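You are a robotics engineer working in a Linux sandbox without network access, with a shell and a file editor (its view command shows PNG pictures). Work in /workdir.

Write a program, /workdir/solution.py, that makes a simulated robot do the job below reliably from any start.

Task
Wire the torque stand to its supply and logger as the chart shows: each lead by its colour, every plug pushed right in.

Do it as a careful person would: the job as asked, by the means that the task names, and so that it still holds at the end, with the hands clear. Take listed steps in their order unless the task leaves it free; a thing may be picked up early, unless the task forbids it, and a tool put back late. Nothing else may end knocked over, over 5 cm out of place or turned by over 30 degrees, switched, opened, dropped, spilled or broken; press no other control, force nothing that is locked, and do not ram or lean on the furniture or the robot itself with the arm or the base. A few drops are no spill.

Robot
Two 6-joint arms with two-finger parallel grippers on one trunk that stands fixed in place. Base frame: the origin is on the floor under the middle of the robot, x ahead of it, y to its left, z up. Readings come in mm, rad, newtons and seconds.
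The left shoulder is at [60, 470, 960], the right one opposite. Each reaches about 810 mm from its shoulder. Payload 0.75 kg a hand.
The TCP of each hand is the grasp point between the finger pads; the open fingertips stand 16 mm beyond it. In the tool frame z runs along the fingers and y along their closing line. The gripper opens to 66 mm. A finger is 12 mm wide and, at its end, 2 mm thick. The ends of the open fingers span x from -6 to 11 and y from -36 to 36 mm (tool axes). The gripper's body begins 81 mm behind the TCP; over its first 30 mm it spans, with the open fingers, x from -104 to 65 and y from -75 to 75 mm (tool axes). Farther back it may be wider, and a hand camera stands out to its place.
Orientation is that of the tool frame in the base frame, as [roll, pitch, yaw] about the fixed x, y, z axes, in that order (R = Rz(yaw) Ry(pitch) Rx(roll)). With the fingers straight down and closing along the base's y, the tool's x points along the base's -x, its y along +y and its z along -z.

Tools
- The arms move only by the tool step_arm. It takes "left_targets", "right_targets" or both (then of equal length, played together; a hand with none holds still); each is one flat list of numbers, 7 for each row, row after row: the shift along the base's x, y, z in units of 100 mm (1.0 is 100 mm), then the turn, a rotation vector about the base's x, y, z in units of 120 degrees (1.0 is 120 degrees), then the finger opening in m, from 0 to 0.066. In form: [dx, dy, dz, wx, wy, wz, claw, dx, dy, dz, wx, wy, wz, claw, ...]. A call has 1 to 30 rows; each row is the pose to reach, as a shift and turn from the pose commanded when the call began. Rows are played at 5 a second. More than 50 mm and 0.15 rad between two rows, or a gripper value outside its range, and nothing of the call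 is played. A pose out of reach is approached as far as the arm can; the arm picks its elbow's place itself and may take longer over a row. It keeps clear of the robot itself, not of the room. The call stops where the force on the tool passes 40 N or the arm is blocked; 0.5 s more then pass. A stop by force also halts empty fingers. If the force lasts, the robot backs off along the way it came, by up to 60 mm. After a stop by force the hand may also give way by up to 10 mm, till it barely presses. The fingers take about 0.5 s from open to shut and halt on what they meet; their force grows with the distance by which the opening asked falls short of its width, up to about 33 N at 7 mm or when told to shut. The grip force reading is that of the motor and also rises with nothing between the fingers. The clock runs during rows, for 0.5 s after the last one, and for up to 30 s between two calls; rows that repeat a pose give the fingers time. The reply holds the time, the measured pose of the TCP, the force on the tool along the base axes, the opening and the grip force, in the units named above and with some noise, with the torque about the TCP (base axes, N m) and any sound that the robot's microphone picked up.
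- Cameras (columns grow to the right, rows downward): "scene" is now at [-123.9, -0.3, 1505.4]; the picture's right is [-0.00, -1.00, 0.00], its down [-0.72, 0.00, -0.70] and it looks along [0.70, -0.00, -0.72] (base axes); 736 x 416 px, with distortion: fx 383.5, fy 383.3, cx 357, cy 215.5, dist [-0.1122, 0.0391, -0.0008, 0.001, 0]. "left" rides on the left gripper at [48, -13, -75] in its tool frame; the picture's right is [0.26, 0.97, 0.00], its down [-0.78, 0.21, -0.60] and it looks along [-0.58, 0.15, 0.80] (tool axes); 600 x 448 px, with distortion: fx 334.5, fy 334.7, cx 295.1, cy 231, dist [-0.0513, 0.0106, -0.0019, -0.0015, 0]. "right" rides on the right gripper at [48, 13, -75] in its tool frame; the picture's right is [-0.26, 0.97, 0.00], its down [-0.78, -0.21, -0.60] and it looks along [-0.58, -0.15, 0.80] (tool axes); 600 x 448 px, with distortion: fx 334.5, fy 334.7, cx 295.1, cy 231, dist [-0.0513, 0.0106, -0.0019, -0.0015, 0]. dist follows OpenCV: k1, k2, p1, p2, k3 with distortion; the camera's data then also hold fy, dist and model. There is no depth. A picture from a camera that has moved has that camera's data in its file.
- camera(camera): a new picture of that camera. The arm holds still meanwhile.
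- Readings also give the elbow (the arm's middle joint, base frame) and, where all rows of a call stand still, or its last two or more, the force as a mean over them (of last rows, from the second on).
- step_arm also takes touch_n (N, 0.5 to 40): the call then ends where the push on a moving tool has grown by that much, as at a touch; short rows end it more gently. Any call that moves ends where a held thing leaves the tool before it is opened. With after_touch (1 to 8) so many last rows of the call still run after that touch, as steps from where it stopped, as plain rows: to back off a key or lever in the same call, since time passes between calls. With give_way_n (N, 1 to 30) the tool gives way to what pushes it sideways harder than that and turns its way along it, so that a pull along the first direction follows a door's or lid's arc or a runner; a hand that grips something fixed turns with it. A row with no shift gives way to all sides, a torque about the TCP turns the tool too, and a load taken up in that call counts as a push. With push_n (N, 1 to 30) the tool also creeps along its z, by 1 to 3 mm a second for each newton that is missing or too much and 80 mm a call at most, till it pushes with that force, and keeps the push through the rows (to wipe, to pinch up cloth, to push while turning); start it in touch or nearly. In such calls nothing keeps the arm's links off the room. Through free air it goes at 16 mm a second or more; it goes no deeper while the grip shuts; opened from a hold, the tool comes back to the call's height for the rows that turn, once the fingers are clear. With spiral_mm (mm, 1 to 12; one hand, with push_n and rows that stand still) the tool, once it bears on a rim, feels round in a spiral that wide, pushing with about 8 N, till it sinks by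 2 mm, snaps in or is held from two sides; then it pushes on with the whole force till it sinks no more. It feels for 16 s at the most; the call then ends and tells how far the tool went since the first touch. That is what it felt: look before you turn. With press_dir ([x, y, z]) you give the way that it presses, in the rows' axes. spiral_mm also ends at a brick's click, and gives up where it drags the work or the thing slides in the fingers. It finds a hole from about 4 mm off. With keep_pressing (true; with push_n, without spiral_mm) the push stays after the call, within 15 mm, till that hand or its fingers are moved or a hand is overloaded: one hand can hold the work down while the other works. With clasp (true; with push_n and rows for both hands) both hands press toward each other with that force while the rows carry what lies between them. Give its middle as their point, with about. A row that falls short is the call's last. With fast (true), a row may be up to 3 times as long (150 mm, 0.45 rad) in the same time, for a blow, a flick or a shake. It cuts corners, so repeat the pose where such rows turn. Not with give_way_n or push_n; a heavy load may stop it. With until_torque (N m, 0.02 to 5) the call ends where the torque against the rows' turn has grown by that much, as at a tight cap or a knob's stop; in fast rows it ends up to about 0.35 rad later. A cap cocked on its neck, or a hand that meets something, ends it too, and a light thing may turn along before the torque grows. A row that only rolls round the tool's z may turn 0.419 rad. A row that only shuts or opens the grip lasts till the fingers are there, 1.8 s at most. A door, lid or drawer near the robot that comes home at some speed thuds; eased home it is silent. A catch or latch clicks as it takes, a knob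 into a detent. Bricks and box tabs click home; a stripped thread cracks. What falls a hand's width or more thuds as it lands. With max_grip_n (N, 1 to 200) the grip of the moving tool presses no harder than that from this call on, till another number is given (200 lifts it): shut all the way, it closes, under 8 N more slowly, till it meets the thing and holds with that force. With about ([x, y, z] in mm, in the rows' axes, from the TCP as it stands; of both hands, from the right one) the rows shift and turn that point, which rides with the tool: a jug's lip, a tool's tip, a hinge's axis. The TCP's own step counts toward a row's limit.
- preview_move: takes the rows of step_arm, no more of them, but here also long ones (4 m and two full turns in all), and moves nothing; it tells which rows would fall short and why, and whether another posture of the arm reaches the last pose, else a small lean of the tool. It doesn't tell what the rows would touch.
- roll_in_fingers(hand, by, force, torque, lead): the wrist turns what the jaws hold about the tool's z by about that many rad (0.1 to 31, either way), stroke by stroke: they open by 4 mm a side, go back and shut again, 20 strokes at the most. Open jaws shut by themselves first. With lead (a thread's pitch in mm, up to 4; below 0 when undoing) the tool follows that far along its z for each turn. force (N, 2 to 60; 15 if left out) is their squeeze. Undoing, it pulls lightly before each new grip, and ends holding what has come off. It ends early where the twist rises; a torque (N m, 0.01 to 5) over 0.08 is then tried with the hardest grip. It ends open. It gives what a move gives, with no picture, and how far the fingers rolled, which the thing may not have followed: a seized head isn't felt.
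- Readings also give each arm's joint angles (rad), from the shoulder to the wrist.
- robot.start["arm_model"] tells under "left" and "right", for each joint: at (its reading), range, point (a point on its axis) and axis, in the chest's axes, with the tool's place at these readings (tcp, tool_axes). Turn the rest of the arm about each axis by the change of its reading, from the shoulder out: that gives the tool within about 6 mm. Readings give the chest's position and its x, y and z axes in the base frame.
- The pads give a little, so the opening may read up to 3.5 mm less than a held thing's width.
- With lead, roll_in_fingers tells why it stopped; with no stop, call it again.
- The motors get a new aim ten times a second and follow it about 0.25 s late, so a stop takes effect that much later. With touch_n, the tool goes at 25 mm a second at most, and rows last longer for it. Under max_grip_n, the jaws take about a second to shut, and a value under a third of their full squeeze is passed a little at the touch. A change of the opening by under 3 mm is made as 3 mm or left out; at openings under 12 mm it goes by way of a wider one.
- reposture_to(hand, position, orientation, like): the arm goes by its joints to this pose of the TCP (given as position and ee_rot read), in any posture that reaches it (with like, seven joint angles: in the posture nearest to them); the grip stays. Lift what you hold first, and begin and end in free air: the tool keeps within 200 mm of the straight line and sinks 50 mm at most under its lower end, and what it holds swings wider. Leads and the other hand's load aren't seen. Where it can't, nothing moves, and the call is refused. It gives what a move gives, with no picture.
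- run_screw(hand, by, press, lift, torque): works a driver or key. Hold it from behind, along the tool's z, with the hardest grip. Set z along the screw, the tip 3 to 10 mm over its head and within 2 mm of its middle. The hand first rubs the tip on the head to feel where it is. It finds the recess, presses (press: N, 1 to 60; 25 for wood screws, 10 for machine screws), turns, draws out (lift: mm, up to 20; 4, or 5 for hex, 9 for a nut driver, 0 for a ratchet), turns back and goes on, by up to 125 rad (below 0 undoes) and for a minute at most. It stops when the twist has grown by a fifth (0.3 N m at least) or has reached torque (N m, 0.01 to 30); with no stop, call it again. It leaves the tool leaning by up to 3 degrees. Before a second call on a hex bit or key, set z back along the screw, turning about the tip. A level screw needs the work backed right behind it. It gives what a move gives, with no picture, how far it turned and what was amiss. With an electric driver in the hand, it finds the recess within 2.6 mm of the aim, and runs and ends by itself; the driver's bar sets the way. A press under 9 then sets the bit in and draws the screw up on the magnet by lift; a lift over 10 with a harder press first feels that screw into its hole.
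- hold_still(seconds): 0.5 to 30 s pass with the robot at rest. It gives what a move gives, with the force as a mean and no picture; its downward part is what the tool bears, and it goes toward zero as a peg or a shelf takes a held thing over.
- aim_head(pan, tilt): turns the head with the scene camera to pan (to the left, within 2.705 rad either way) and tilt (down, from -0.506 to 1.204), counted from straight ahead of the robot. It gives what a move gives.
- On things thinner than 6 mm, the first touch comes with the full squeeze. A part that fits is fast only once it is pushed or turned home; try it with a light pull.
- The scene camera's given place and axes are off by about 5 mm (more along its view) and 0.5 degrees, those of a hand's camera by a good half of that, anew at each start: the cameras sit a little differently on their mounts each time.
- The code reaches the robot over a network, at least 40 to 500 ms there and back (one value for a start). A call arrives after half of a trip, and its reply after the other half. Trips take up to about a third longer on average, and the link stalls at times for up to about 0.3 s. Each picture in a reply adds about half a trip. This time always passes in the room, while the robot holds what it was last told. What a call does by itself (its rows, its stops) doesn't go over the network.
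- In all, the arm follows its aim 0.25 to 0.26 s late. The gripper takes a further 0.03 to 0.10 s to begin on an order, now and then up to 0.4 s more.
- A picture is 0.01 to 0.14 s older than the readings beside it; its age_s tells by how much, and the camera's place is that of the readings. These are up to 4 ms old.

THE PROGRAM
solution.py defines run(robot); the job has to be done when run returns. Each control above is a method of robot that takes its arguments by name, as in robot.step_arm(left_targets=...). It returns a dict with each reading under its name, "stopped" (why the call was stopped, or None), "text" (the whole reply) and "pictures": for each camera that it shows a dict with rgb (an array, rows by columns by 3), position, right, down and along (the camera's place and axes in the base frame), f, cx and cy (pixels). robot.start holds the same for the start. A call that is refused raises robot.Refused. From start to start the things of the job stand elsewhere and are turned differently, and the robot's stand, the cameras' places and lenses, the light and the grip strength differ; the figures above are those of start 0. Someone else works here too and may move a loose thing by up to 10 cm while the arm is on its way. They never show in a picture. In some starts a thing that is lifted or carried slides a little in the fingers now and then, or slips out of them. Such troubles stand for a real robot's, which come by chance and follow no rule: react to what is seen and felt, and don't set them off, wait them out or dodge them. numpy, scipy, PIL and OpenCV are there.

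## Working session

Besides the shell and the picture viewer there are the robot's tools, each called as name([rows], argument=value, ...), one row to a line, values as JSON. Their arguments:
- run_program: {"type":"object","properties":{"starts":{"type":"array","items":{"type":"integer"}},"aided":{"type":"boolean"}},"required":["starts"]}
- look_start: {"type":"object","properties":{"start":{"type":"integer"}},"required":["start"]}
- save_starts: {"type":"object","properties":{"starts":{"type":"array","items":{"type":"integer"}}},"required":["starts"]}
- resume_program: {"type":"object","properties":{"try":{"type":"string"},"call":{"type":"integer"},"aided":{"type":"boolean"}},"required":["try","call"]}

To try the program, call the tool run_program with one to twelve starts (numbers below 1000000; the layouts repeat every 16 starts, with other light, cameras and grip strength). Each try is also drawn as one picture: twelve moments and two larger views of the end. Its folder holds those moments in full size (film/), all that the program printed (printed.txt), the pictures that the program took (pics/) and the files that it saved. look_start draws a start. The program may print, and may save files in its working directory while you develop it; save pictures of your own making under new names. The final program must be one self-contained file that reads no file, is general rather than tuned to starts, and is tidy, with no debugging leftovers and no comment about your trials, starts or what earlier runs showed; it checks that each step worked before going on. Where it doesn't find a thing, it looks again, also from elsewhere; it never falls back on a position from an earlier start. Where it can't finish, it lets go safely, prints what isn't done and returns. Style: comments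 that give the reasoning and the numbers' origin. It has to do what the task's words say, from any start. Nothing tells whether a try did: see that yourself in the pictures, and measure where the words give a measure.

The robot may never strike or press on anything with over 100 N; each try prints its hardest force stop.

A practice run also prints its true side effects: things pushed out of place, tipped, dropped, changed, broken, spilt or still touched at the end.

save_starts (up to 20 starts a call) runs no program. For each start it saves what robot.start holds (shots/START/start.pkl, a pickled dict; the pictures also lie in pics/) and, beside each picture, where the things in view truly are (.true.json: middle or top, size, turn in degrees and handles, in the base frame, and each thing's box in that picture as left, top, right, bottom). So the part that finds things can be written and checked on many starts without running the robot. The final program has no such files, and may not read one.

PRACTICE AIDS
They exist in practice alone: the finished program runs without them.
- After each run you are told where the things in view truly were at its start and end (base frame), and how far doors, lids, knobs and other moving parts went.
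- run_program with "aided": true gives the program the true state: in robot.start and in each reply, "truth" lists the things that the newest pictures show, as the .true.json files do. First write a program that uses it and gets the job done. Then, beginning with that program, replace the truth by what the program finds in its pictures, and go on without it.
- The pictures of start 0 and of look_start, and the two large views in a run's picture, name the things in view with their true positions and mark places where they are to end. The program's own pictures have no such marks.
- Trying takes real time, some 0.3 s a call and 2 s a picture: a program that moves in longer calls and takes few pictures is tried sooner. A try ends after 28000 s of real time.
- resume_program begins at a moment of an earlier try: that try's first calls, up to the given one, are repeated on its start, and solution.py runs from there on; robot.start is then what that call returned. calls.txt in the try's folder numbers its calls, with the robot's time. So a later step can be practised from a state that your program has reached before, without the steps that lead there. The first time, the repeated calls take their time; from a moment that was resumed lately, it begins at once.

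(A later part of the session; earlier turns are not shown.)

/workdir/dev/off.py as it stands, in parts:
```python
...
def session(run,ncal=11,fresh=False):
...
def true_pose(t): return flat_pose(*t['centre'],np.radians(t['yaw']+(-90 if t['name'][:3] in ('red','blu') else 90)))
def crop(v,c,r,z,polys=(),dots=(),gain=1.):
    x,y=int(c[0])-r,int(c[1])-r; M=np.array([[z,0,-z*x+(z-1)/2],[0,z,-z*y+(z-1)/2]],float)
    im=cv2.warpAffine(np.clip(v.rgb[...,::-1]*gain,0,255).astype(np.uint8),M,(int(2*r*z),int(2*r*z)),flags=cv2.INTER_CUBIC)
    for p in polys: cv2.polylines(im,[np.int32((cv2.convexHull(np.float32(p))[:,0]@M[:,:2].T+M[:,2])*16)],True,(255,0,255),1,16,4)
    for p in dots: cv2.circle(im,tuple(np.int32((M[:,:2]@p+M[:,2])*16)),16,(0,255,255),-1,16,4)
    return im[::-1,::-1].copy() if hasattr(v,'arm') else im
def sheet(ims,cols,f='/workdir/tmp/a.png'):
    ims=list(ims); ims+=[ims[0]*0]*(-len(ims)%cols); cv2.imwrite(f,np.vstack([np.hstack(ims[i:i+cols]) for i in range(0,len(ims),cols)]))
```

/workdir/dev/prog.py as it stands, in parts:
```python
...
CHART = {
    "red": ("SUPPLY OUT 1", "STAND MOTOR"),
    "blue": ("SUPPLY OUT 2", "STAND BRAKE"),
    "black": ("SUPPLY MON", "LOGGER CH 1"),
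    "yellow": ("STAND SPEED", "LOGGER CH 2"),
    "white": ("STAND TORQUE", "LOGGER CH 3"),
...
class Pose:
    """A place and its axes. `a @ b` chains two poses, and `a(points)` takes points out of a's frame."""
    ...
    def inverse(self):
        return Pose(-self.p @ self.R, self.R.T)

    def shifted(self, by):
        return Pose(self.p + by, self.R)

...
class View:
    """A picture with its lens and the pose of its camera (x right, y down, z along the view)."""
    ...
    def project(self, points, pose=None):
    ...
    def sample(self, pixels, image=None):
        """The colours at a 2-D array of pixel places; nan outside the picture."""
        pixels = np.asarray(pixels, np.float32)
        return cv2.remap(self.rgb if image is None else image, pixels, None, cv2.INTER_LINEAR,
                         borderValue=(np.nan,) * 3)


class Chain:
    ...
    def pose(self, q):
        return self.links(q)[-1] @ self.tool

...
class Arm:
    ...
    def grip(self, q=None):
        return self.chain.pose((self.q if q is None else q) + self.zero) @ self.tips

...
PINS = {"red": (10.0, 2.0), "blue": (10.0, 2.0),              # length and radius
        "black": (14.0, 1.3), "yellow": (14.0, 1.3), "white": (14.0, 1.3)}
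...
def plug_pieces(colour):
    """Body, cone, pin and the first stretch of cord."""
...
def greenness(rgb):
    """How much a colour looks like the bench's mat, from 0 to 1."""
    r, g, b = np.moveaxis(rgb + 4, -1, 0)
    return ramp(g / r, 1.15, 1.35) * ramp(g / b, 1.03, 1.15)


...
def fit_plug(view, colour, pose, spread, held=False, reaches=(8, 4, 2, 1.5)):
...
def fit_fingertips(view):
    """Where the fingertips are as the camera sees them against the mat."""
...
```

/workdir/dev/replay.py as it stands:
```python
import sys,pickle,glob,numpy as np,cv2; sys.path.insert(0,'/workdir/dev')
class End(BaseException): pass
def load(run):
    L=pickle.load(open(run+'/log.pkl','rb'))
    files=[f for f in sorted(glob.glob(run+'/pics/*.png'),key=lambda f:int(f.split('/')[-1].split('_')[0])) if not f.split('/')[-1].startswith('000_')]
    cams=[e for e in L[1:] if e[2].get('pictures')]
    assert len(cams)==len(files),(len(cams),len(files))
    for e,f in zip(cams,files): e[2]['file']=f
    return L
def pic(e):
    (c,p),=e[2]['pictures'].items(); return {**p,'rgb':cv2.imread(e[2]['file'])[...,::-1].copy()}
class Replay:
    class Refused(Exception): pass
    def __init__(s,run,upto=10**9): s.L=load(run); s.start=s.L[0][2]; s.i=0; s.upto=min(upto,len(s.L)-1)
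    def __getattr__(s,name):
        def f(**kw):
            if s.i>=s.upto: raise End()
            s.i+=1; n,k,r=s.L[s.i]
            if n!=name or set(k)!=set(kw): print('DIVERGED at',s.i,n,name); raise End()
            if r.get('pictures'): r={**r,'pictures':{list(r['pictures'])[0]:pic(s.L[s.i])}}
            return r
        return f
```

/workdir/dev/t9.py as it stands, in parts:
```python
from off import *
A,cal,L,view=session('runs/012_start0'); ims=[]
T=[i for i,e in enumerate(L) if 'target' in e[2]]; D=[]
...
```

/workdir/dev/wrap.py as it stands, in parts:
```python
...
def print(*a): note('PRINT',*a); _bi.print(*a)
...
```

run_program(starts=[7,8,9,10,11,12,13,14,15], aided=true)

```text
start 7: the program ran to its end; ended at 37 s after 16 calls; force stops 0; side effects: none; picture: runs/014_start7/film.png
truly, at the start (base frame, mm): red lead middle [255.0, 450.0, 743.0]; red plug middle [272.0, 319.0, 746.0], turned 16.0 degrees; red plug middle [309.0, 329.0, 746.0], turned 16.0 degrees; blue lead middle [384.0, 332.0, 743.0]; blue plug middle [342.0, 202.0, 746.0], turned -10.0 degrees; blue plug middle [379.0, 195.0, 746.0], turned -10.0 degrees; black lead middle [286.0, 12.0, 742.0]; black plug middle [264.0, 173.0, 746.0], turned 11.0 degrees; black plug middle [302.0, 181.0, 746.0], turned 11.0 degrees; yellow lead middle [394.0, -141.0, 743.0]; yellow plug middle [342.0, -33.0, 746.0], turned 35.0 degrees; yellow plug middle [373.0, -11.0, 746.0], turned 35.0 degrees; white lead middle [316.0, -330.0, 743.0]; white plug middle [276.0, -202.0, 746.0], turned 9.0 degrees; white plug middle [314.0, -196.0, 746.0], turned 9.0 degrees
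truly, at the end (base frame, mm): red lead middle [255.0, 450.0, 743.0]; red plug middle [272.0, 319.0, 746.0], turned 16.0 degrees; red plug middle [309.0, 329.0, 746.0], turned 16.0 degrees; blue lead middle [384.0, 332.0, 743.0]; blue plug middle [342.0, 202.0, 746.0], turned -10.0 degrees; blue plug middle [379.0, 195.0, 746.0], turned -10.0 degrees; black lead middle [286.0, 12.0, 742.0]; black plug middle [264.0, 173.0, 746.0], turned 11.0 degrees; black plug middle [302.0, 181.0, 746.0], turned 11.0 degrees; yellow lead middle [394.0, -141.0, 743.0]; yellow plug middle [342.0, -33.0, 746.0], turned 35.0 degrees; yellow plug middle [373.0, -11.0, 746.0], turned 35.0 degrees; white lead middle [316.0, -330.0, 743.0]; white plug middle [276.0, -202.0, 746.0], turned 9.0 degrees; white plug middle [314.0, -196.0, 746.0], turned 9.0 degrees
t recent call last):
  File "solution.py", line 911, in run
    try: _run(_Proxy(robot))
         ~~~~^^^^^^^^^^^^^^^
  File "solution.py", line 868, in run
    n=calibrate(a,cal); note(a.hand,'views',n,'zero',a.zero*1000,'mount',cal.values[6:12]*5 if a.side>0 else cal.values[18:24]*5)
  File "solution.py", line 586, in calibrate
    travel(arm, q, calibration.boxes, 30 if rough else 10)
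    ~~~~~~^^^^^^^^^^^^^^^^^^^^^^^^^^^^^^^^^^^^^^^^^^^^^^^^
  File "solution.py", line 653, in travel
    raise Trouble(f"no clear way for the {arm.hand} arm")
<run_path>.Trouble: no clear way for the left arm

start 8: the program ran to its end; ended at 280 s after 115 calls; force stops 0; side effects: none; picture: runs/014_start8/film.png
truly, at the start (base frame, mm): red lead middle [340.0, 351.0, 743.0]; red plug middle [337.0, 218.0, 746.0], turned 7.0 degrees; red plug middle [375.0, 223.0, 746.0], turned 7.0 degrees; blue lead middle [450.0, 316.0, 743.0]; blue plug middle [430.0, 180.0, 746.0], turned 0.0 degrees; blue plug middle [468.0, 180.0, 746.0], turned 0.0 degrees; black lead middle [411.0, -132.0, 742.0]; black plug middle [440.0, 0.0, 746.0], turned 22.0 degrees; black plug middle [476.0, 15.0, 746.0], turned 22.0 degrees; yellow lead middle [419.0, -251.0, 743.0]; yellow plug middle [440.0, -122.0, 747.0], turned -30.0 degrees; yellow plug middle [473.0, -140.0, 746.0], turned -30.0 degrees; white lead middle [363.0, -407.0, 743.0]; white plug middle [344.0, -274.0, 746.0], turned 0.0 degrees; white plug middle [382.0, -274.0, 746.0], turned 0.0 degrees
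truly, at the end (base frame, mm): red lead middle [340.0, 351.0, 743.0]; red plug middle [337.0, 218.0, 746.0], turned 7.0 degrees; red plug middle [375.0, 223.0, 746.0], turned 7.0 degrees; blue lead middle [450.0, 316.0, 743.0]; blue plug middle [430.0, 180.0, 746.0], turned 0.0 degrees; blue plug middle [468.0, 180.0, 746.0], turned 0.0 degrees; black lead middle [411.0, -132.0, 742.0]; black plug middle [440.0, 0.0, 746.0], turned 22.0 degrees; black plug middle [476.0, 15.0, 746.0], turned 22.0 degrees; yellow lead middle [419.0, -251.0, 743.0]; yellow plug middle [440.0, -122.0, 747.0], turned -30.0 degrees; yellow plug middle [473.0, -140.0, 746.0], turned -30.0 degrees; white lead middle [363.0, -407.0, 743.0]; white plug middle [344.0, -274.0, 746.0], turned 0.0 degrees; white plug middle [382.0, -274.0, 746.0], turned 0.0 degrees

start 9: the program ran to its end; ended at 300 s after 115 calls; force stops 0; side effects: none; picture: runs/014_start9/film.png
truly, at the start (base frame, mm): red lead middle [345.0, 442.0, 743.0]; red plug middle [301.0, 318.0, 746.0], turned -11.0 degrees; red plug middle [338.0, 310.0, 746.0], turned -11.0 degrees; blue lead middle [442.0, 356.0, 743.0]; blue plug middle [416.0, 222.0, 746.0], turned -3.0 degrees; blue plug middle [453.0, 219.0, 746.0], turned -3.0 degrees; black lead middle [331.0, -16.0, 742.0]; black plug middle [350.0, 149.0, 746.0], turned -10.0 degrees; black plug middle [388.0, 143.0, 746.0], turned -10.0 degrees; yellow lead middle [442.0, -222.0, 743.0]; yellow plug middle [394.0, -104.0, 746.0], turned 18.0 degrees; yellow plug middle [430.0, -92.0, 746.0], turned 18.0 degrees; white lead middle [339.0, -293.0, 743.0]; white plug middle [298.0, -165.0, 746.0], turned 10.0 degrees; white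 plug middle [335.0, -158.0, 746.0], turned 10.0 degrees
truly, at the end (base frame, mm): red lead middle [345.0, 442.0, 743.0]; red plug middle [301.0, 318.0, 746.0], turned -11.0 degrees; red plug middle [338.0, 310.0, 746.0], turned -11.0 degrees; blue lead middle [442.0, 356.0, 743.0]; blue plug middle [416.0, 222.0, 746.0], turned -3.0 degrees; blue plug middle [453.0, 219.0, 746.0], turned -3.0 degrees; black lead middle [331.0, -16.0, 742.0]; black plug middle [350.0, 149.0, 746.0], turned -10.0 degrees; black plug middle [388.0, 143.0, 746.0], turned -10.0 degrees; yellow lead middle [442.0, -222.0, 743.0]; yellow plug middle [394.0, -104.0, 746.0], turned 18.0 degrees; yellow plug middle [430.0, -92.0, 746.0], turned 18.0 degrees; white lead middle [339.0, -293.0, 743.0]; white plug middle [298.0, -165.0, 746.0], turned 10.0 degrees; white plug middle [335.0, -158.0, 746.0], turned 10.0 degrees

start 10: the program ran to its end; ended at 254 s after 114 calls; force stops 0; side effects: none; picture: runs/014_start10/film.png
truly, at the start (base frame, mm): red lead middle [371.0, 368.0, 743.0]; red plug middle [313.0, 248.0, 746.0], turned -17.0 degrees; red plug middle [350.0, 237.0, 746.0], turned -17.0 degrees; blue lead middle [432.0, 192.0, 743.0]; blue plug middle [407.0, 57.0, 746.0], turned -2.0 degrees; blue plug middle [445.0, 55.0, 746.0], turned -2.0 degrees; black lead middle [247.0, -91.0, 717.0]; black plug middle [327.0, 47.0, 747.0], turned -35.0 degrees; black plug middle [356.0, 24.0, 746.0], turned -40.0 degrees; yellow lead middle [340.0, -174.0, 743.0]; yellow plug middle [381.0, -51.0, 746.0], turned -27.0 degrees; yellow plug middle [415.0, -68.0, 746.0], turned -27.0 degrees; white lead middle [337.0, -412.0, 743.0]; white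 plug middle [315.0, -280.0, 746.0], turned 1.0 degrees; white plug middle [353.0, -279.0, 746.0], turned 1.0 degrees
truly, at the end (base frame, mm): red lead middle [371.0, 368.0, 743.0]; red plug middle [313.0, 248.0, 746.0], turned -17.0 degrees; red plug middle [350.0, 237.0, 746.0], turned -17.0 degrees; blue lead middle [432.0, 192.0, 743.0]; blue plug middle [407.0, 57.0, 746.0], turned -2.0 degrees; blue plug middle [445.0, 55.0, 746.0], turned -2.0 degrees; black lead middle [247.0, -88.0, 712.0]; black plug middle [318.0, 54.0, 747.0], turned 55.0 degrees; black plug middle [348.0, 28.0, 746.0], turned 4.0 degrees; yellow lead middle [340.0, -174.0, 743.0]; yellow plug middle [381.0, -51.0, 746.0], turned -27.0 degrees; yellow plug middle [415.0, -68.0, 746.0], turned -27.0 degrees; white lead middle [337.0, -412.0, 743.0]; white plug middle [315.0, -280.0, 746.0], turned 1.0 degrees; white plug middle [353.0, -279.0, 746.0], turned 1.0 degrees

start 11: the program ran to its end; ended at 323 s after 123 calls; force stops 0; side effects: none; picture: runs/014_start11/film.png
truly, at the start (base frame, mm): red lead middle [299.0, 395.0, 743.0]; red plug middle [263.0, 268.0, 746.0], turned -7.0 degrees; red plug middle [301.0, 263.0, 746.0], turned -7.0 degrees; blue lead middle [395.0, 203.0, 743.0]; blue plug middle [347.0, 85.0, 746.0], turned -33.0 degrees; blue plug middle [379.0, 65.0, 746.0], turned -33.0 degrees; black lead middle [318.0, -9.0, 742.0]; black plug middle [283.0, 154.0, 746.0], turned 6.0 degrees; black plug middle [321.0, 158.0, 746.0], turned 6.0 degrees; yellow lead middle [367.0, -311.0, 743.0]; yellow plug middle [330.0, -187.0, 746.0], turned 8.0 degrees; yellow plug middle [368.0, -181.0, 746.0], turned 8.0 degrees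; white lead middle [302.0, -402.0, 743.0]; white plug middle [268.0, -272.0, 746.0], turned 6.0 degrees; white plug middle [306.0, -268.0, 746.0], turned 6.0 degrees
truly, at the end (base frame, mm): red lead middle [299.0, 395.0, 743.0]; red plug middle [263.0, 268.0, 746.0], turned -7.0 degrees; red plug middle [301.0, 263.0, 746.0], turned -7.0 degrees; blue lead middle [395.0, 203.0, 743.0]; blue plug middle [347.0, 85.0, 746.0], turned -33.0 degrees; blue plug middle [379.0, 65.0, 746.0], turned -33.0 degrees; black lead middle [318.0, -9.0, 742.0]; black plug middle [283.0, 154.0, 746.0], turned 6.0 degrees; black plug middle [321.0, 158.0, 746.0], turned 6.0 degrees; yellow lead middle [367.0, -311.0, 743.0]; yellow plug middle [330.0, -187.0, 746.0], turned 8.0 degrees; yellow plug middle [368.0, -181.0, 746.0], turned 8.0 degrees; white lead middle [302.0, -402.0, 743.0]; white plug middle [268.0, -272.0, 746.0], turned 6.0 degrees; white plug middle [306.0, -268.0, 746.0], turned 6.0 degrees

start 12: the program ran to its end; ended at 291 s after 114 calls; force stops 0; side effects: none; picture: runs/014_start12/film.png
truly, at the start (base frame, mm): red lead middle [270.0, 388.0, 741.0]; red plug middle [315.0, 263.0, 746.0], turned 28.0 degrees; red plug middle [348.0, 281.0, 746.0], turned 28.0 degrees; blue lead middle [441.0, 324.0, 743.0]; blue plug middle [400.0, 194.0, 746.0], turned -14.0 degrees; blue plug middle [437.0, 185.0, 746.0], turned -14.0 degrees; black lead middle [380.0, -153.0, 743.0]; black plug middle [402.0, 13.0, 746.0], turned -14.0 degrees; black plug middle [439.0, 3.0, 746.0], turned -13.0 degrees; yellow lead middle [425.0, -221.0, 743.0]; yellow plug middle [386.0, -97.0, 746.0], turned 9.0 degrees; yellow plug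 middle [431.0, -91.0, 746.0], turned 3.0 degrees; white lead middle [344.0, -347.0, 743.0]; white plug middle [327.0, -214.0, 746.0], turned -1.0 degrees; white plug middle [363.0, -215.0, 747.0], turned -1.0 degrees
truly, at the end (base frame, mm): red lead middle [270.0, 388.0, 741.0]; red plug middle [315.0, 263.0, 746.0], turned 28.0 degrees; red plug middle [348.0, 281.0, 746.0], turned 28.0 degrees; blue lead middle [441.0, 324.0, 743.0]; blue plug middle [400.0, 194.0, 746.0], turned -14.0 degrees; blue plug middle [437.0, 185.0, 746.0], turned -14.0 degrees; black lead middle [380.0, -153.0, 743.0]; black plug middle [402.0, 13.0, 746.0], turned -14.0 degrees; black plug middle [439.0, 3.0, 746.0], turned -13.0 degrees; yellow lead middle [425.0, -221.0, 743.0]; yellow plug middle [386.0, -97.0, 746.0], turned 9.0 degrees; yellow plug middle [431.0, -91.0, 746.0], turned 3.0 degrees; white lead middle [344.0, -347.0, 743.0]; white plug middle [327.0, -214.0, 746.0], turned -1.0 degrees; white plug middle [363.0, -215.0, 747.0], turned -1.0 degrees

start 13: the program ran to its end; ended at 252 s after 115 calls; force stops 0; side effects: none; picture: runs/014_start13/film.png
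truly, at the start (base frame, mm): red lead middle [340.0, 335.0, 743.0]; red plug middle [350.0, 203.0, 746.0], turned 12.0 degrees; red plug middle [387.0, 211.0, 746.0], turned 12.0 degrees; blue lead middle [473.0, 131.0, 743.0]; blue plug middle [428.0, 3.0, 746.0], turned -16.0 degrees; blue plug middle [465.0, -8.0, 746.0], turned -16.0 degrees; black lead middle [398.0, -49.0, 742.0]; black plug middle [350.0, 104.0, 746.0], turned 25.0 degrees; black plug middle [384.0, 120.0, 746.0], turned 25.0 degrees; yellow lead middle [426.0, -314.0, 743.0]; yellow plug middle [434.0, -183.0, 746.0], turned -14.0 degrees; yellow plug middle [471.0, -193.0, 746.0], turned -14.0 degrees; white lead middle [367.0, -461.0, 743.0]; white plug middle [347.0, -329.0, 746.0], turned 0.0 degrees; white plug middle [385.0, -328.0, 746.0], turned 0.0 degrees
truly, at the end (base frame, mm): red lead middle [340.0, 335.0, 743.0]; red plug middle [350.0, 203.0, 746.0], turned 12.0 degrees; red plug middle [387.0, 211.0, 746.0], turned 12.0 degrees; blue lead middle [473.0, 131.0, 743.0]; blue plug middle [428.0, 3.0, 746.0], turned -16.0 degrees; blue plug middle [465.0, -8.0, 746.0], turned -16.0 degrees; black lead middle [398.0, -49.0, 742.0]; black plug middle [350.0, 104.0, 746.0], turned 25.0 degrees; black plug middle [384.0, 120.0, 746.0], turned 25.0 degrees; yellow lead middle [426.0, -314.0, 743.0]; yellow plug middle [434.0, -183.0, 746.0], turned -14.0 degrees; yellow plug middle [471.0, -193.0, 746.0], turned -14.0 degrees; white lead middle [367.0, -461.0, 743.0]; white plug middle [347.0, -329.0, 746.0], turned 0.0 degrees; white plug middle [385.0, -328.0, 746.0], turned 0.0 degrees

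start 14: the program ran to its end; ended at 298 s after 115 calls; force stops 0; side effects: none; picture: runs/014_start14/film.png
truly, at the start (base frame, mm): red lead middle [337.0, 382.0, 743.0]; red plug middle [293.0, 257.0, 746.0], turned -11.0 degrees; red plug middle [331.0, 250.0, 746.0], turned -11.0 degrees; blue lead middle [421.0, 277.0, 743.0]; blue plug middle [397.0, 141.0, 746.0], turned -2.0 degrees; blue plug middle [435.0, 140.0, 746.0], turned -2.0 degrees; black lead middle [291.0, 8.0, 742.0]; black plug middle [289.0, 175.0, 746.0], turned -6.0 degrees; black plug middle [327.0, 171.0, 746.0], turned -6.0 degrees; yellow lead middle [443.0, -284.0, 743.0]; yellow plug middle [393.0, -171.0, 746.0], turned 29.0 degrees; yellow plug middle [426.0, -153.0, 746.0], turned 29.0 degrees; white lead middle [336.0, -363.0, 743.0]; white plug middle [300.0, -234.0, 746.0], turned 8.0 degrees; white plug middle [337.0, -229.0, 746.0], turned 8.0 degrees
truly, at the end (base frame, mm): red lead middle [337.0, 382.0, 743.0]; red plug middle [293.0, 257.0, 746.0], turned -11.0 degrees; red plug middle [331.0, 250.0, 746.0], turned -11.0 degrees; blue lead middle [421.0, 277.0, 743.0]; blue plug middle [397.0, 141.0, 746.0], turned -2.0 degrees; blue plug middle [435.0, 140.0, 746.0], turned -2.0 degrees; black lead middle [291.0, 8.0, 742.0]; black plug middle [289.0, 175.0, 746.0], turned -6.0 degrees; black plug middle [327.0, 171.0, 746.0], turned -6.0 degrees; yellow lead middle [443.0, -284.0, 743.0]; yellow plug middle [393.0, -171.0, 746.0], turned 29.0 degrees; yellow plug middle [426.0, -153.0, 746.0], turned 29.0 degrees; white lead middle [336.0, -363.0, 743.0]; white plug middle [300.0, -234.0, 746.0], turned 8.0 degrees; white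 plug middle [337.0, -229.0, 746.0], turned 8.0 degrees

start 15: the program ran to its end; ended at 278 s after 115 calls; force stops 0; side effects: none; picture: runs/014_start15/film.png
truly, at the start (base frame, mm): red lead middle [401.0, 342.0, 743.0]; red plug middle [327.0, 233.0, 746.0], turned -26.0 degrees; red plug middle [361.0, 216.0, 746.0], turned -26.0 degrees; blue lead middle [433.0, 274.0, 744.0]; blue plug middle [394.0, 144.0, 746.0], turned -12.0 degrees; blue plug middle [432.0, 137.0, 746.0], turned -12.0 degrees; black lead middle [315.0, -91.0, 742.0]; black plug middle [340.0, 51.0, 746.0], turned 5.0 degrees; black plug middle [378.0, 54.0, 746.0], turned 5.0 degrees; yellow lead middle [395.0, -193.0, 743.0]; yellow plug middle [380.0, -64.0, 746.0], turned -2.0 degrees; yellow plug middle [418.0, -66.0, 746.0], turned -2.0 degrees; white lead middle [289.0, -349.0, 743.0]; white plug middle [295.0, -215.0, 746.0], turned -11.0 degrees; white plug middle [332.0, -222.0, 746.0], turned -11.0 degrees
truly, at the end (base frame, mm): red lead middle [401.0, 342.0, 743.0]; red plug middle [327.0, 233.0, 746.0], turned -26.0 degrees; red plug middle [361.0, 216.0, 746.0], turned -26.0 degrees; blue lead middle [433.0, 274.0, 744.0]; blue plug middle [394.0, 144.0, 746.0], turned -12.0 degrees; blue plug middle [432.0, 137.0, 746.0], turned -12.0 degrees; black lead middle [315.0, -91.0, 742.0]; black plug middle [340.0, 51.0, 746.0], turned 5.0 degrees; black plug middle [378.0, 54.0, 746.0], turned 5.0 degrees; yellow lead middle [395.0, -193.0, 743.0]; yellow plug middle [380.0, -64.0, 746.0], turned -2.0 degrees; yellow plug middle [418.0, -66.0, 746.0], turned -2.0 degrees; white lead middle [289.0, -349.0, 743.0]; white plug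 middle [295.0, -215.0, 746.0], turned -11.0 degrees; white plug middle [332.0, -222.0, 746.0], turned -11.0 degrees
```

```bash
cd /workdir; for r in runs/014_start*; do echo $r; grep -v "views 11" $r/out.txt | tail -n +2 | cut -c1-200; done
```

```text
runs/014_start10
[59] boxes [468.29 262.68 739.75   0.24] [472.18   2.54 739.75   0.  ] [ 469.01 -258.4   739.75    0.07]
[59] rms 0.92
[75] left blue plug [445.0, 55.0, 746.0] -2.00 (0, 0.3, 0.28)
[114] real 209.52 cpu 18.80
runs/014_start11
[66] boxes [418.18 264.29 738.17   0.17] [421.02   3.16 738.17   0.21] [ 420.22 -257.93  738.17    0.4 ]
[66] rms 1.00
[82] left blue plug [379.0, 65.0, 746.0] -33.00 (1, 0, 0.35)
[105] right yellow plug [368.0, -181.0, 746.0] 8.00 (1, 0.3, 0.35)
[123] real 230.18 cpu 18.79
runs/014_start12
[58] boxes [482.7  258.59 741.45  -0.38] [482.11  -1.32 741.45  -0.39] [ 478.02 -261.6   741.45   -0.39]
[58] rms 0.92
[69] left blue plug [400.0, 194.0, 746.0] -14.00 (0, 0.15, 0.35)
[74] left blue plug [437.0, 185.0, 746.0] -14.00 (1, -0.15, 0.45)
[80] left black plug [402.0, 13.0, 746.0] -14.00 (0, -0.3, 0.35)
[85] left black plug [439.0, 3.0, 746.0] -13.00 (1, 0.3, 0.35)
[114] real 211.78 cpu 19.31
runs/014_start13
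[59] boxes [521.73 215.82 737.07   0.94] [525.98 -45.56 737.07   0.95] [ 525.34 -306.64  737.07    0.93]
[59] rms 0.92
[75] left blue plug [465.0, -8.0, 746.0] -16.00 (0, 0.15, 0.35)
[80] left black plug [350.0, 104.0, 746.0] 25.00 (0, 0.15, 0.35)
[99] right yellow plug [471.0, -193.0, 746.0] -14.00 (0, -0.3, 0.35)
[115] real 206.59 cpu 19.37
runs/014_start14
[58] boxes [473.73 258.39 740.34  -0.13] [477.13  -2.27 740.34  -0.28] [ 473.   -262.9   740.34   -0.18]
[58] rms 1.26
[69] left blue plug [397.0, 141.0, 746.0] -2.00 (0, 0.15, 0.35)
[74] left blue plug [435.0, 140.0, 746.0] -2.00 (1, -0.15, 0.35)
[92] right yellow plug [393.0, -171.0, 746.0] 29.00 (0, -0.15, 0.28)
[97] right yellow plug [426.0, -153.0, 746.0] 29.00 (1, 0, 0.35)
[115] real 217.91 cpu 18.38
runs/014_start15
[60] boxes [473.02 262.95 741.45   0.35] [477.94   2.06 741.45   0.31] [ 475.77 -258.9   741.45    0.31]
[60] rms 2.04
[71] left blue plug [394.0, 144.0, 746.0] -12.00 (0, 0.15, 0.35)
[76] left blue plug [432.0, 137.0, 746.0] -12.00 (1, 0, 0.35)
[115] real 208.01 cpu 18.68
runs/014_start7
[16] Traceback (most recent call last):
  File "solution.py", line 911, in run
    try: _run(_Proxy(robot))
         ~~~~^^^^^^^^^^^^^^^
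  File "solution.py", line 868, in run
    n=calibrate(a,cal); note(a.hand,'views',n,'zero',a.zero*1000,'mount',cal.values[6:12]*5 if a.side>0 else cal.values[18:24]*5)
  File "solution.py", line 586, in calibrate
    travel(arm, q, calibration.boxes, 30 if rough else 10)
    ~~~~~~^^^^^^^^^^^^^^^^^^^^^^^^^^^^^^^^^^^^^^^^^^^^^^^^
  File "solution.py", line 653, in travel
    raise Trouble(f"no clear way for the {arm.hand} arm")
<run_path>.Trouble: no clear way for the left arm

[16] real 33.06 cpu 4.30
runs/014_start8
[61] boxes [524.12 261.45 736.72   0.05] [526.18   0.08 736.72   0.1 ] [ 522.48 -261.62  736.72    0.12]
[61] rms 1.01
[77] left blue plug [468.0, 180.0, 746.0] 0.00 (0, 0.3, 0.35)
[82] left black plug [440.0, 0.0, 746.0] 22.00 (1, 0, 0.35)
[87] left black plug [476.0, 15.0, 746.0] 22.00 (1, 0, 0.35)
[99] right yellow plug [473.0, -140.0, 746.0] -30.00 (0, -0.15, 0.45)
[115] real 217.30 cpu 18.56
runs/014_start9
[63] boxes [472.12 361.04 737.55  -0.12] [474.81 100.56 737.55  -0.19] [ 471.15 -160.89  737.55    0.  ]
[63] rms 0.89
[74] left blue plug [416.0, 222.0, 746.0] -3.00 (0, 0.3, 0.35)
[79] left blue plug [453.0, 219.0, 746.0] -3.00 None
[92] right blue plug [453.0, 219.0, 746.0] -3.00 None
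[92] right yellow plug [394.0, -104.0, 746.0] 18.00 (0, -0.15, 0.28)
[97] right yellow plug [430.0, -92.0, 746.0] 18.00 (1, 0.15, 0.45)
[115] real 217.25 cpu 19.32
```

```bash
cd /workdir && cat > dev/t10.py <<'E'
from off import *
import collections
runs=['runs/012_start0']+[f'runs/014_start{s}' for s in range(8,16)]; ims=[]; ALL=collections.defaultdict(list)
for run in runs:
    A,cal,L,view=session(run); R=collections.defaultdict(list); F=collections.defaultdict(list)
    for i in [i for i,e in enumerate(L) if 'target' in e[2]]:
        v=view(i); t=L[i][2]['target']; c=t['name'].split()[0]; P=(true_pose(t)@Pose((19.75-PINS[c][0]/2,0,0))).shifted(Z*(cal.bench-740+2.5+.5))
        f=fit_plug(v,c,P,[3,3,3,.1,.03,.1],reaches=(12,8,4,2,1.5)); d=(f.pose.p-P.p)
        R[c,v.arm.hand[0]].append(np.r_[(P.inverse()@f.pose).p[0],d,f.share]); ALL[c].append(R[c,v.arm.hand[0]][-1])
        if f.share<.6 and len(ims)<12: ims.append(crop(v,v.project(P([-13,0,0])),70,1.8,polys=[v.project(f.pose(x)) for x in plug_pieces(c)[:2]]))
        ff=fit_fingertips(v); F[v.arm.hand[0]].append(np.r_[v.arm.grip(v.q).inverse()(ff.pose.p),ff.share])
    print(run[5:],'z %.1f'%cal.bench,' '.join(f'{c[:3]}{h}'+str(np.median(r,0)[1:4].round(1)).replace('  ',' ') for (c,h),r in R.items()))
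    print('     fingers',*[f'{h} {np.median(r,0)} mad {np.median(np.abs(r-np.median(r,0)),0)[:3]}' for h,r in F.items()])
for c in ALL: print(c,np.median(ALL[c],0),np.percentile(np.array(ALL[c])[:,4],[0,10]))
sheet(ims,6)
E
time python3 dev/t10.py
```

```text
012_start0 z 737.1 redl[-1.  2.4 -0.1] blul[0.2 2.1 0. ] yelr[1.5 0.3 2.6] whir[ 0.3 -0.2 1.4]
     fingers l [0.3  0.02 1.62 0.47] mad [0.02 0.   0.03] r [-0.88 -0.31  0.07  0.46] mad [0.02 0.02 0.07]
014_start8 z 736.7 redl[0.3 2.6 1.3] blul[0.9 1.7 1. ] blal[ 1.  0.2 -0.2] yelr[-0.5 -3.2 1.6] whir[ 0.5 -3.3 1.4]
     fingers l [ 0.16 -0.14 -0.16  0.39] mad [0.08 0.04 0.19] r [ 0.93 -0.72  0.68  0.46] mad [0.06 0.02 0.22]
014_start9 z 737.5 redl[-1.  1. -0.1] blul[-1.2 1.2 0.6] blal[-1.7 0.3 0.1] yelr[-2.9 -0.5 0.3] whir[-3.4 -0.2 0.2]
     fingers l [-0.29  0.64 -0.39  0.28] mad [0.02 0.02 0.06] r [-1.23 -0.01  0.09  0.41] mad [0.01 0.06 0.14]
014_start10 z 739.8 redl[-4.7 2.8 -0.2] blul[-3.9 3.1 0.7] blal[0. 0. 0.] yelr[-4.8 0.9 0.3] whir[-2.8 0.4 -0.1]
     fingers l [ 0.02 -0.12 -0.86  0.42] mad [0.09 0.07 0.27] r [-0.75  0.08 -0.53  0.43] mad [0.06 0.01 0.07]
014_start11 z 738.2 redl[-5.1 5.3 0.9] blul[-3.5 2.9 1.8] blal[-5.1 1.5 1.4] yelr[-3.  1.2 1.1] whir[-2.5 -1.1 0.9]
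     fingers l [ 1.21 -0.07 -0.72  0.39] mad [0.05 0.04 0.19] r [0.61 0.23 0.06 0.43] mad [0.05 0.03 0.15]
014_start12 z 741.4 redl[0. 0. 0.] blul[0. 0. 0.] blal[ 4.9 -0.6 1.4] yelr[ 5.4 -3.2 0.4] whir[ 4.9 -2.4 -0.8]
     fingers l [-0.51 -0.19 -1.79  0.35] mad [0.12 0.05 0.28] r [-0.33  0.69  0.13  0.52] mad [0.02 0.02 0.06]
014_start13 z 737.1 redl[-2.9 4.  0.1] blul[-1.  3.5 0.8] blal[-2.1 2.8 1.6] yelr[1.3 1.2 1.2] whir[3.2 1.1 0.4]
     fingers l [-0.61 -0.05  0.32  0.38] mad [0.03 0.01 0.09] r [ 0.8  -0.92  0.58  0.39] mad [0.04 0.01 0.06]
014_start14 z 740.3 redl[ 0.4 -0.6 0.1] blul[ 0.8 -2.  0.9] blal[ 0.2 -1. -1.5] yelr[-0.1 -2.5 0.9] whir[-0.7 -3.  0.3]
     fingers l [-0.19  0.53 -1.27  0.4 ] mad [0.1  0.02 0.18] r [-0.45 -0.18 -0.2   0.28] mad [0.1  0.04 0.29]
014_start15 z 741.4 redl[ 2.4 2.5 -0.4] blul[1.9 1.1 0.6] blal[ 1.9 -0.1 -1. ] yelr[ 2.6 -1.3 1.4] whir[ 2.5 -1.9 0.3]
     fingers l [ 0.92  0.39 -0.75  0.38] mad [0.04 0.02 0.16] r [ 0.61 -0.06 -1.28  0.46] mad [0.06 0.01 0.18]
red [-2.35 -0.69  2.37  0.    1.  ] [0. 0.]
blue [-1.53  0.    1.63  0.71  0.98] [0.   0.01]
yellow [-1.01 -0.08 -0.33  1.1   0.99] [0.82 0.96]
white [-0.85  0.27 -1.12  0.45  0.99] [0.   0.95]
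black [0.01 0.06 0.   0.   0.63] [0.   0.04]
real	1m47.599s
user	2m14.077s
sys	0m1.423s
```

View /workdir/tmp/a.png

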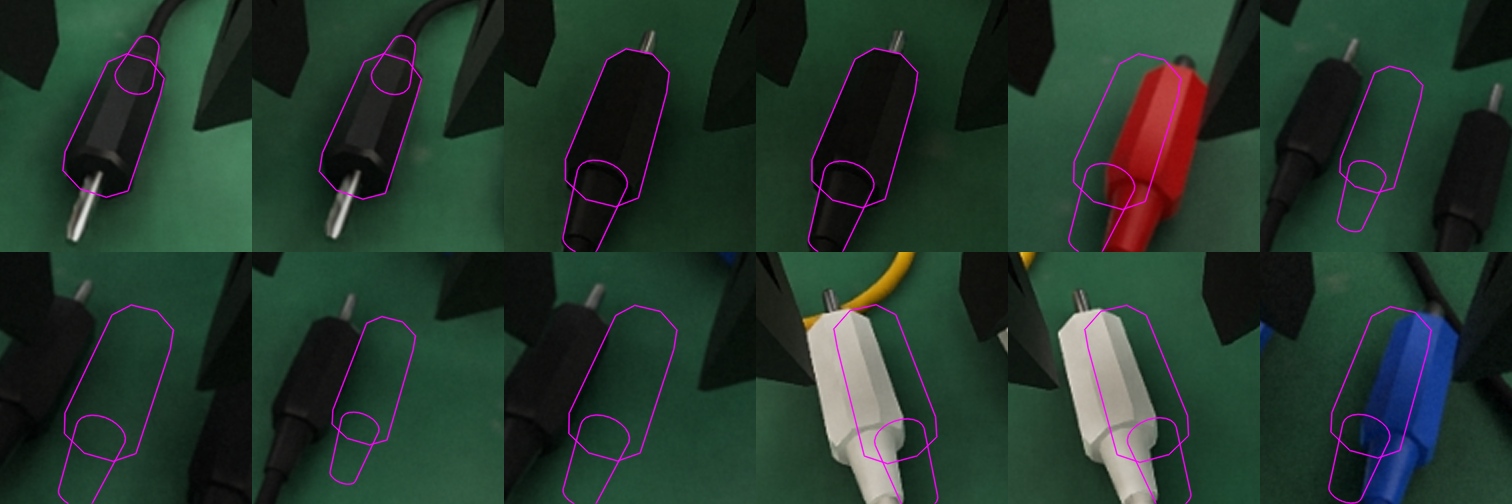

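```bash
cd /workdir && cat > dev/sc.py <<'E'
from off import *
import json
def scenes():
    for s in range(16):
        run=f'runs/004_start{s}' if s<7 else f'runs/014_start{s}'
        L=pickle.load(open(run+'/log.pkl','rb')) if s<7 else load(run)
        e=[e for e in L if e[0]=='camera' and e[1]['camera']=='scene'][0]
        v=View(e[2]['pictures']['scene'] if s<7 else pic(e))
        T=e[2].get('truth')
        if T is None:
            T={(t['name'],tuple(t['centre'])):t for f in glob.glob(f'shots/{s}/pics/*.true.json') for t in json.load(open(f))['things']}.values()
        yield s,v,[t for t in T if 'plug' in t['name']]
def ortho(v,im=None,step=1.5,x0=580,x1=220,y0=520,y1=-480):
    x,y=np.meshgrid(np.arange(x0,x1,-step),np.arange(y0,y1,-step),indexing='ij')
    return np.nan_to_num(v.sample(v.project(np.stack([x,y,x*0+746],-1)),im))
if __name__=='__main__':
    C={c:[] for c in CHART}; ims=[]
    for s,v,T in scenes():
        w=np.float32(greenness(v.rgb)>.9); bg=cv2.GaussianBlur(v.rgb*w[...,None],(0,0),7)/(cv2.GaussianBlur(w,(0,0),7)[...,None]+1e-4)
        for t in T:
            c=t['name'].split()[0]; u,w_=np.int32(v.project(t['centre'])+.5); win=np.s_[w_-5:w_+6,u-5:u+6]
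            d=((v.rgb-bg)/bg[...,1:2])[win].reshape(-1,3); k=dict(red=[1,-1,0],blue=[-.3,-.3,1],yellow=[1,.3,-1],white=[1,.5,1],black=[-.5,-1,-.5])[c]
            C[c].append(d[np.argsort(d@k)[-6:]].mean(0))
        print(s,len(T),bg[int(v.project([400,0,740])[1]),370],end='; ')
        if s in (2,5,10,12,14,15): ims.append(np.uint8(ortho(v)[...,::-1]))
    for c in C: print(c,np.percentile(C[c],[10,50,90],axis=0).tolist().__repr__()[:0],*np.percentile(C[c],[10,50,90],axis=0))
    sheet(ims,2)
E
python3 dev/sc.py
```

```text
0 10 [ 49.14 104.14  70.12]; 1 10 [46.01 93.86 64.31]; 2 10 [44.93 91.89 64.95]; 3 10 [44.25 86.68 63.02]; 4 10 [36.15 70.17 46.89]; 5 10 [40.47 83.29 59.22]; 6 10 [41.87 84.22 54.62]; 7 10 [49.63 95.7  67.77]; 8 10 [ 73.04 144.11 100.64]; 9 10 [ 56.32 114.84  80.7 ]; 10 10 [47.46 91.8  65.19]; 11 10 [26.57 56.12 36.54]; 12 10 [55.66 95.15 62.22]; 13 10 [41.43 89.48 66.34]; 14 10 [ 51.   102.48  74.65]; 15 10 [42.16 81.97 58.16]; red  [ 1.43 -0.71 -0.46] [ 1.58 -0.61 -0.36] [ 1.95 -0.41 -0.16]
blue  [-0.07 -0.05  1.23] [0.01 0.05 1.41] [0.32 0.32 1.95]
black  [-0.46 -0.8  -0.63] [-0.33 -0.67 -0.48] [-0.26 -0.63 -0.42]
yellow  [ 1.83  1.15 -0.36] [ 2.25  1.37 -0.15] [ 2.78  1.65 -0.01]
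white  [1.56 1.08 1.32] [1.89 1.45 1.69] [2.68 2.19 2.33]/workdir/dev/sc.py:22: RuntimeWarning: divide by zero encountered in divide
  d=((v.rgb-bg)/bg[...,1:2])[win].reshape(-1,3); k=dict(red=[1,-1,0],blue=[-.3,-.3,1],yellow=[1,.3,-1],white=[1,.5,1],black=[-.5,-1,-.5])[c]
/workdir/dev/sc.py:22: RuntimeWarning: invalid value encountered in divide
  d=((v.rgb-bg)/bg[...,1:2])[win].reshape(-1,3); k=dict(red=[1,-1,0],blue=[-.3,-.3,1],yellow=[1,.3,-1],white=[1,.5,1],black=[-.5,-1,-.5])[c]
```

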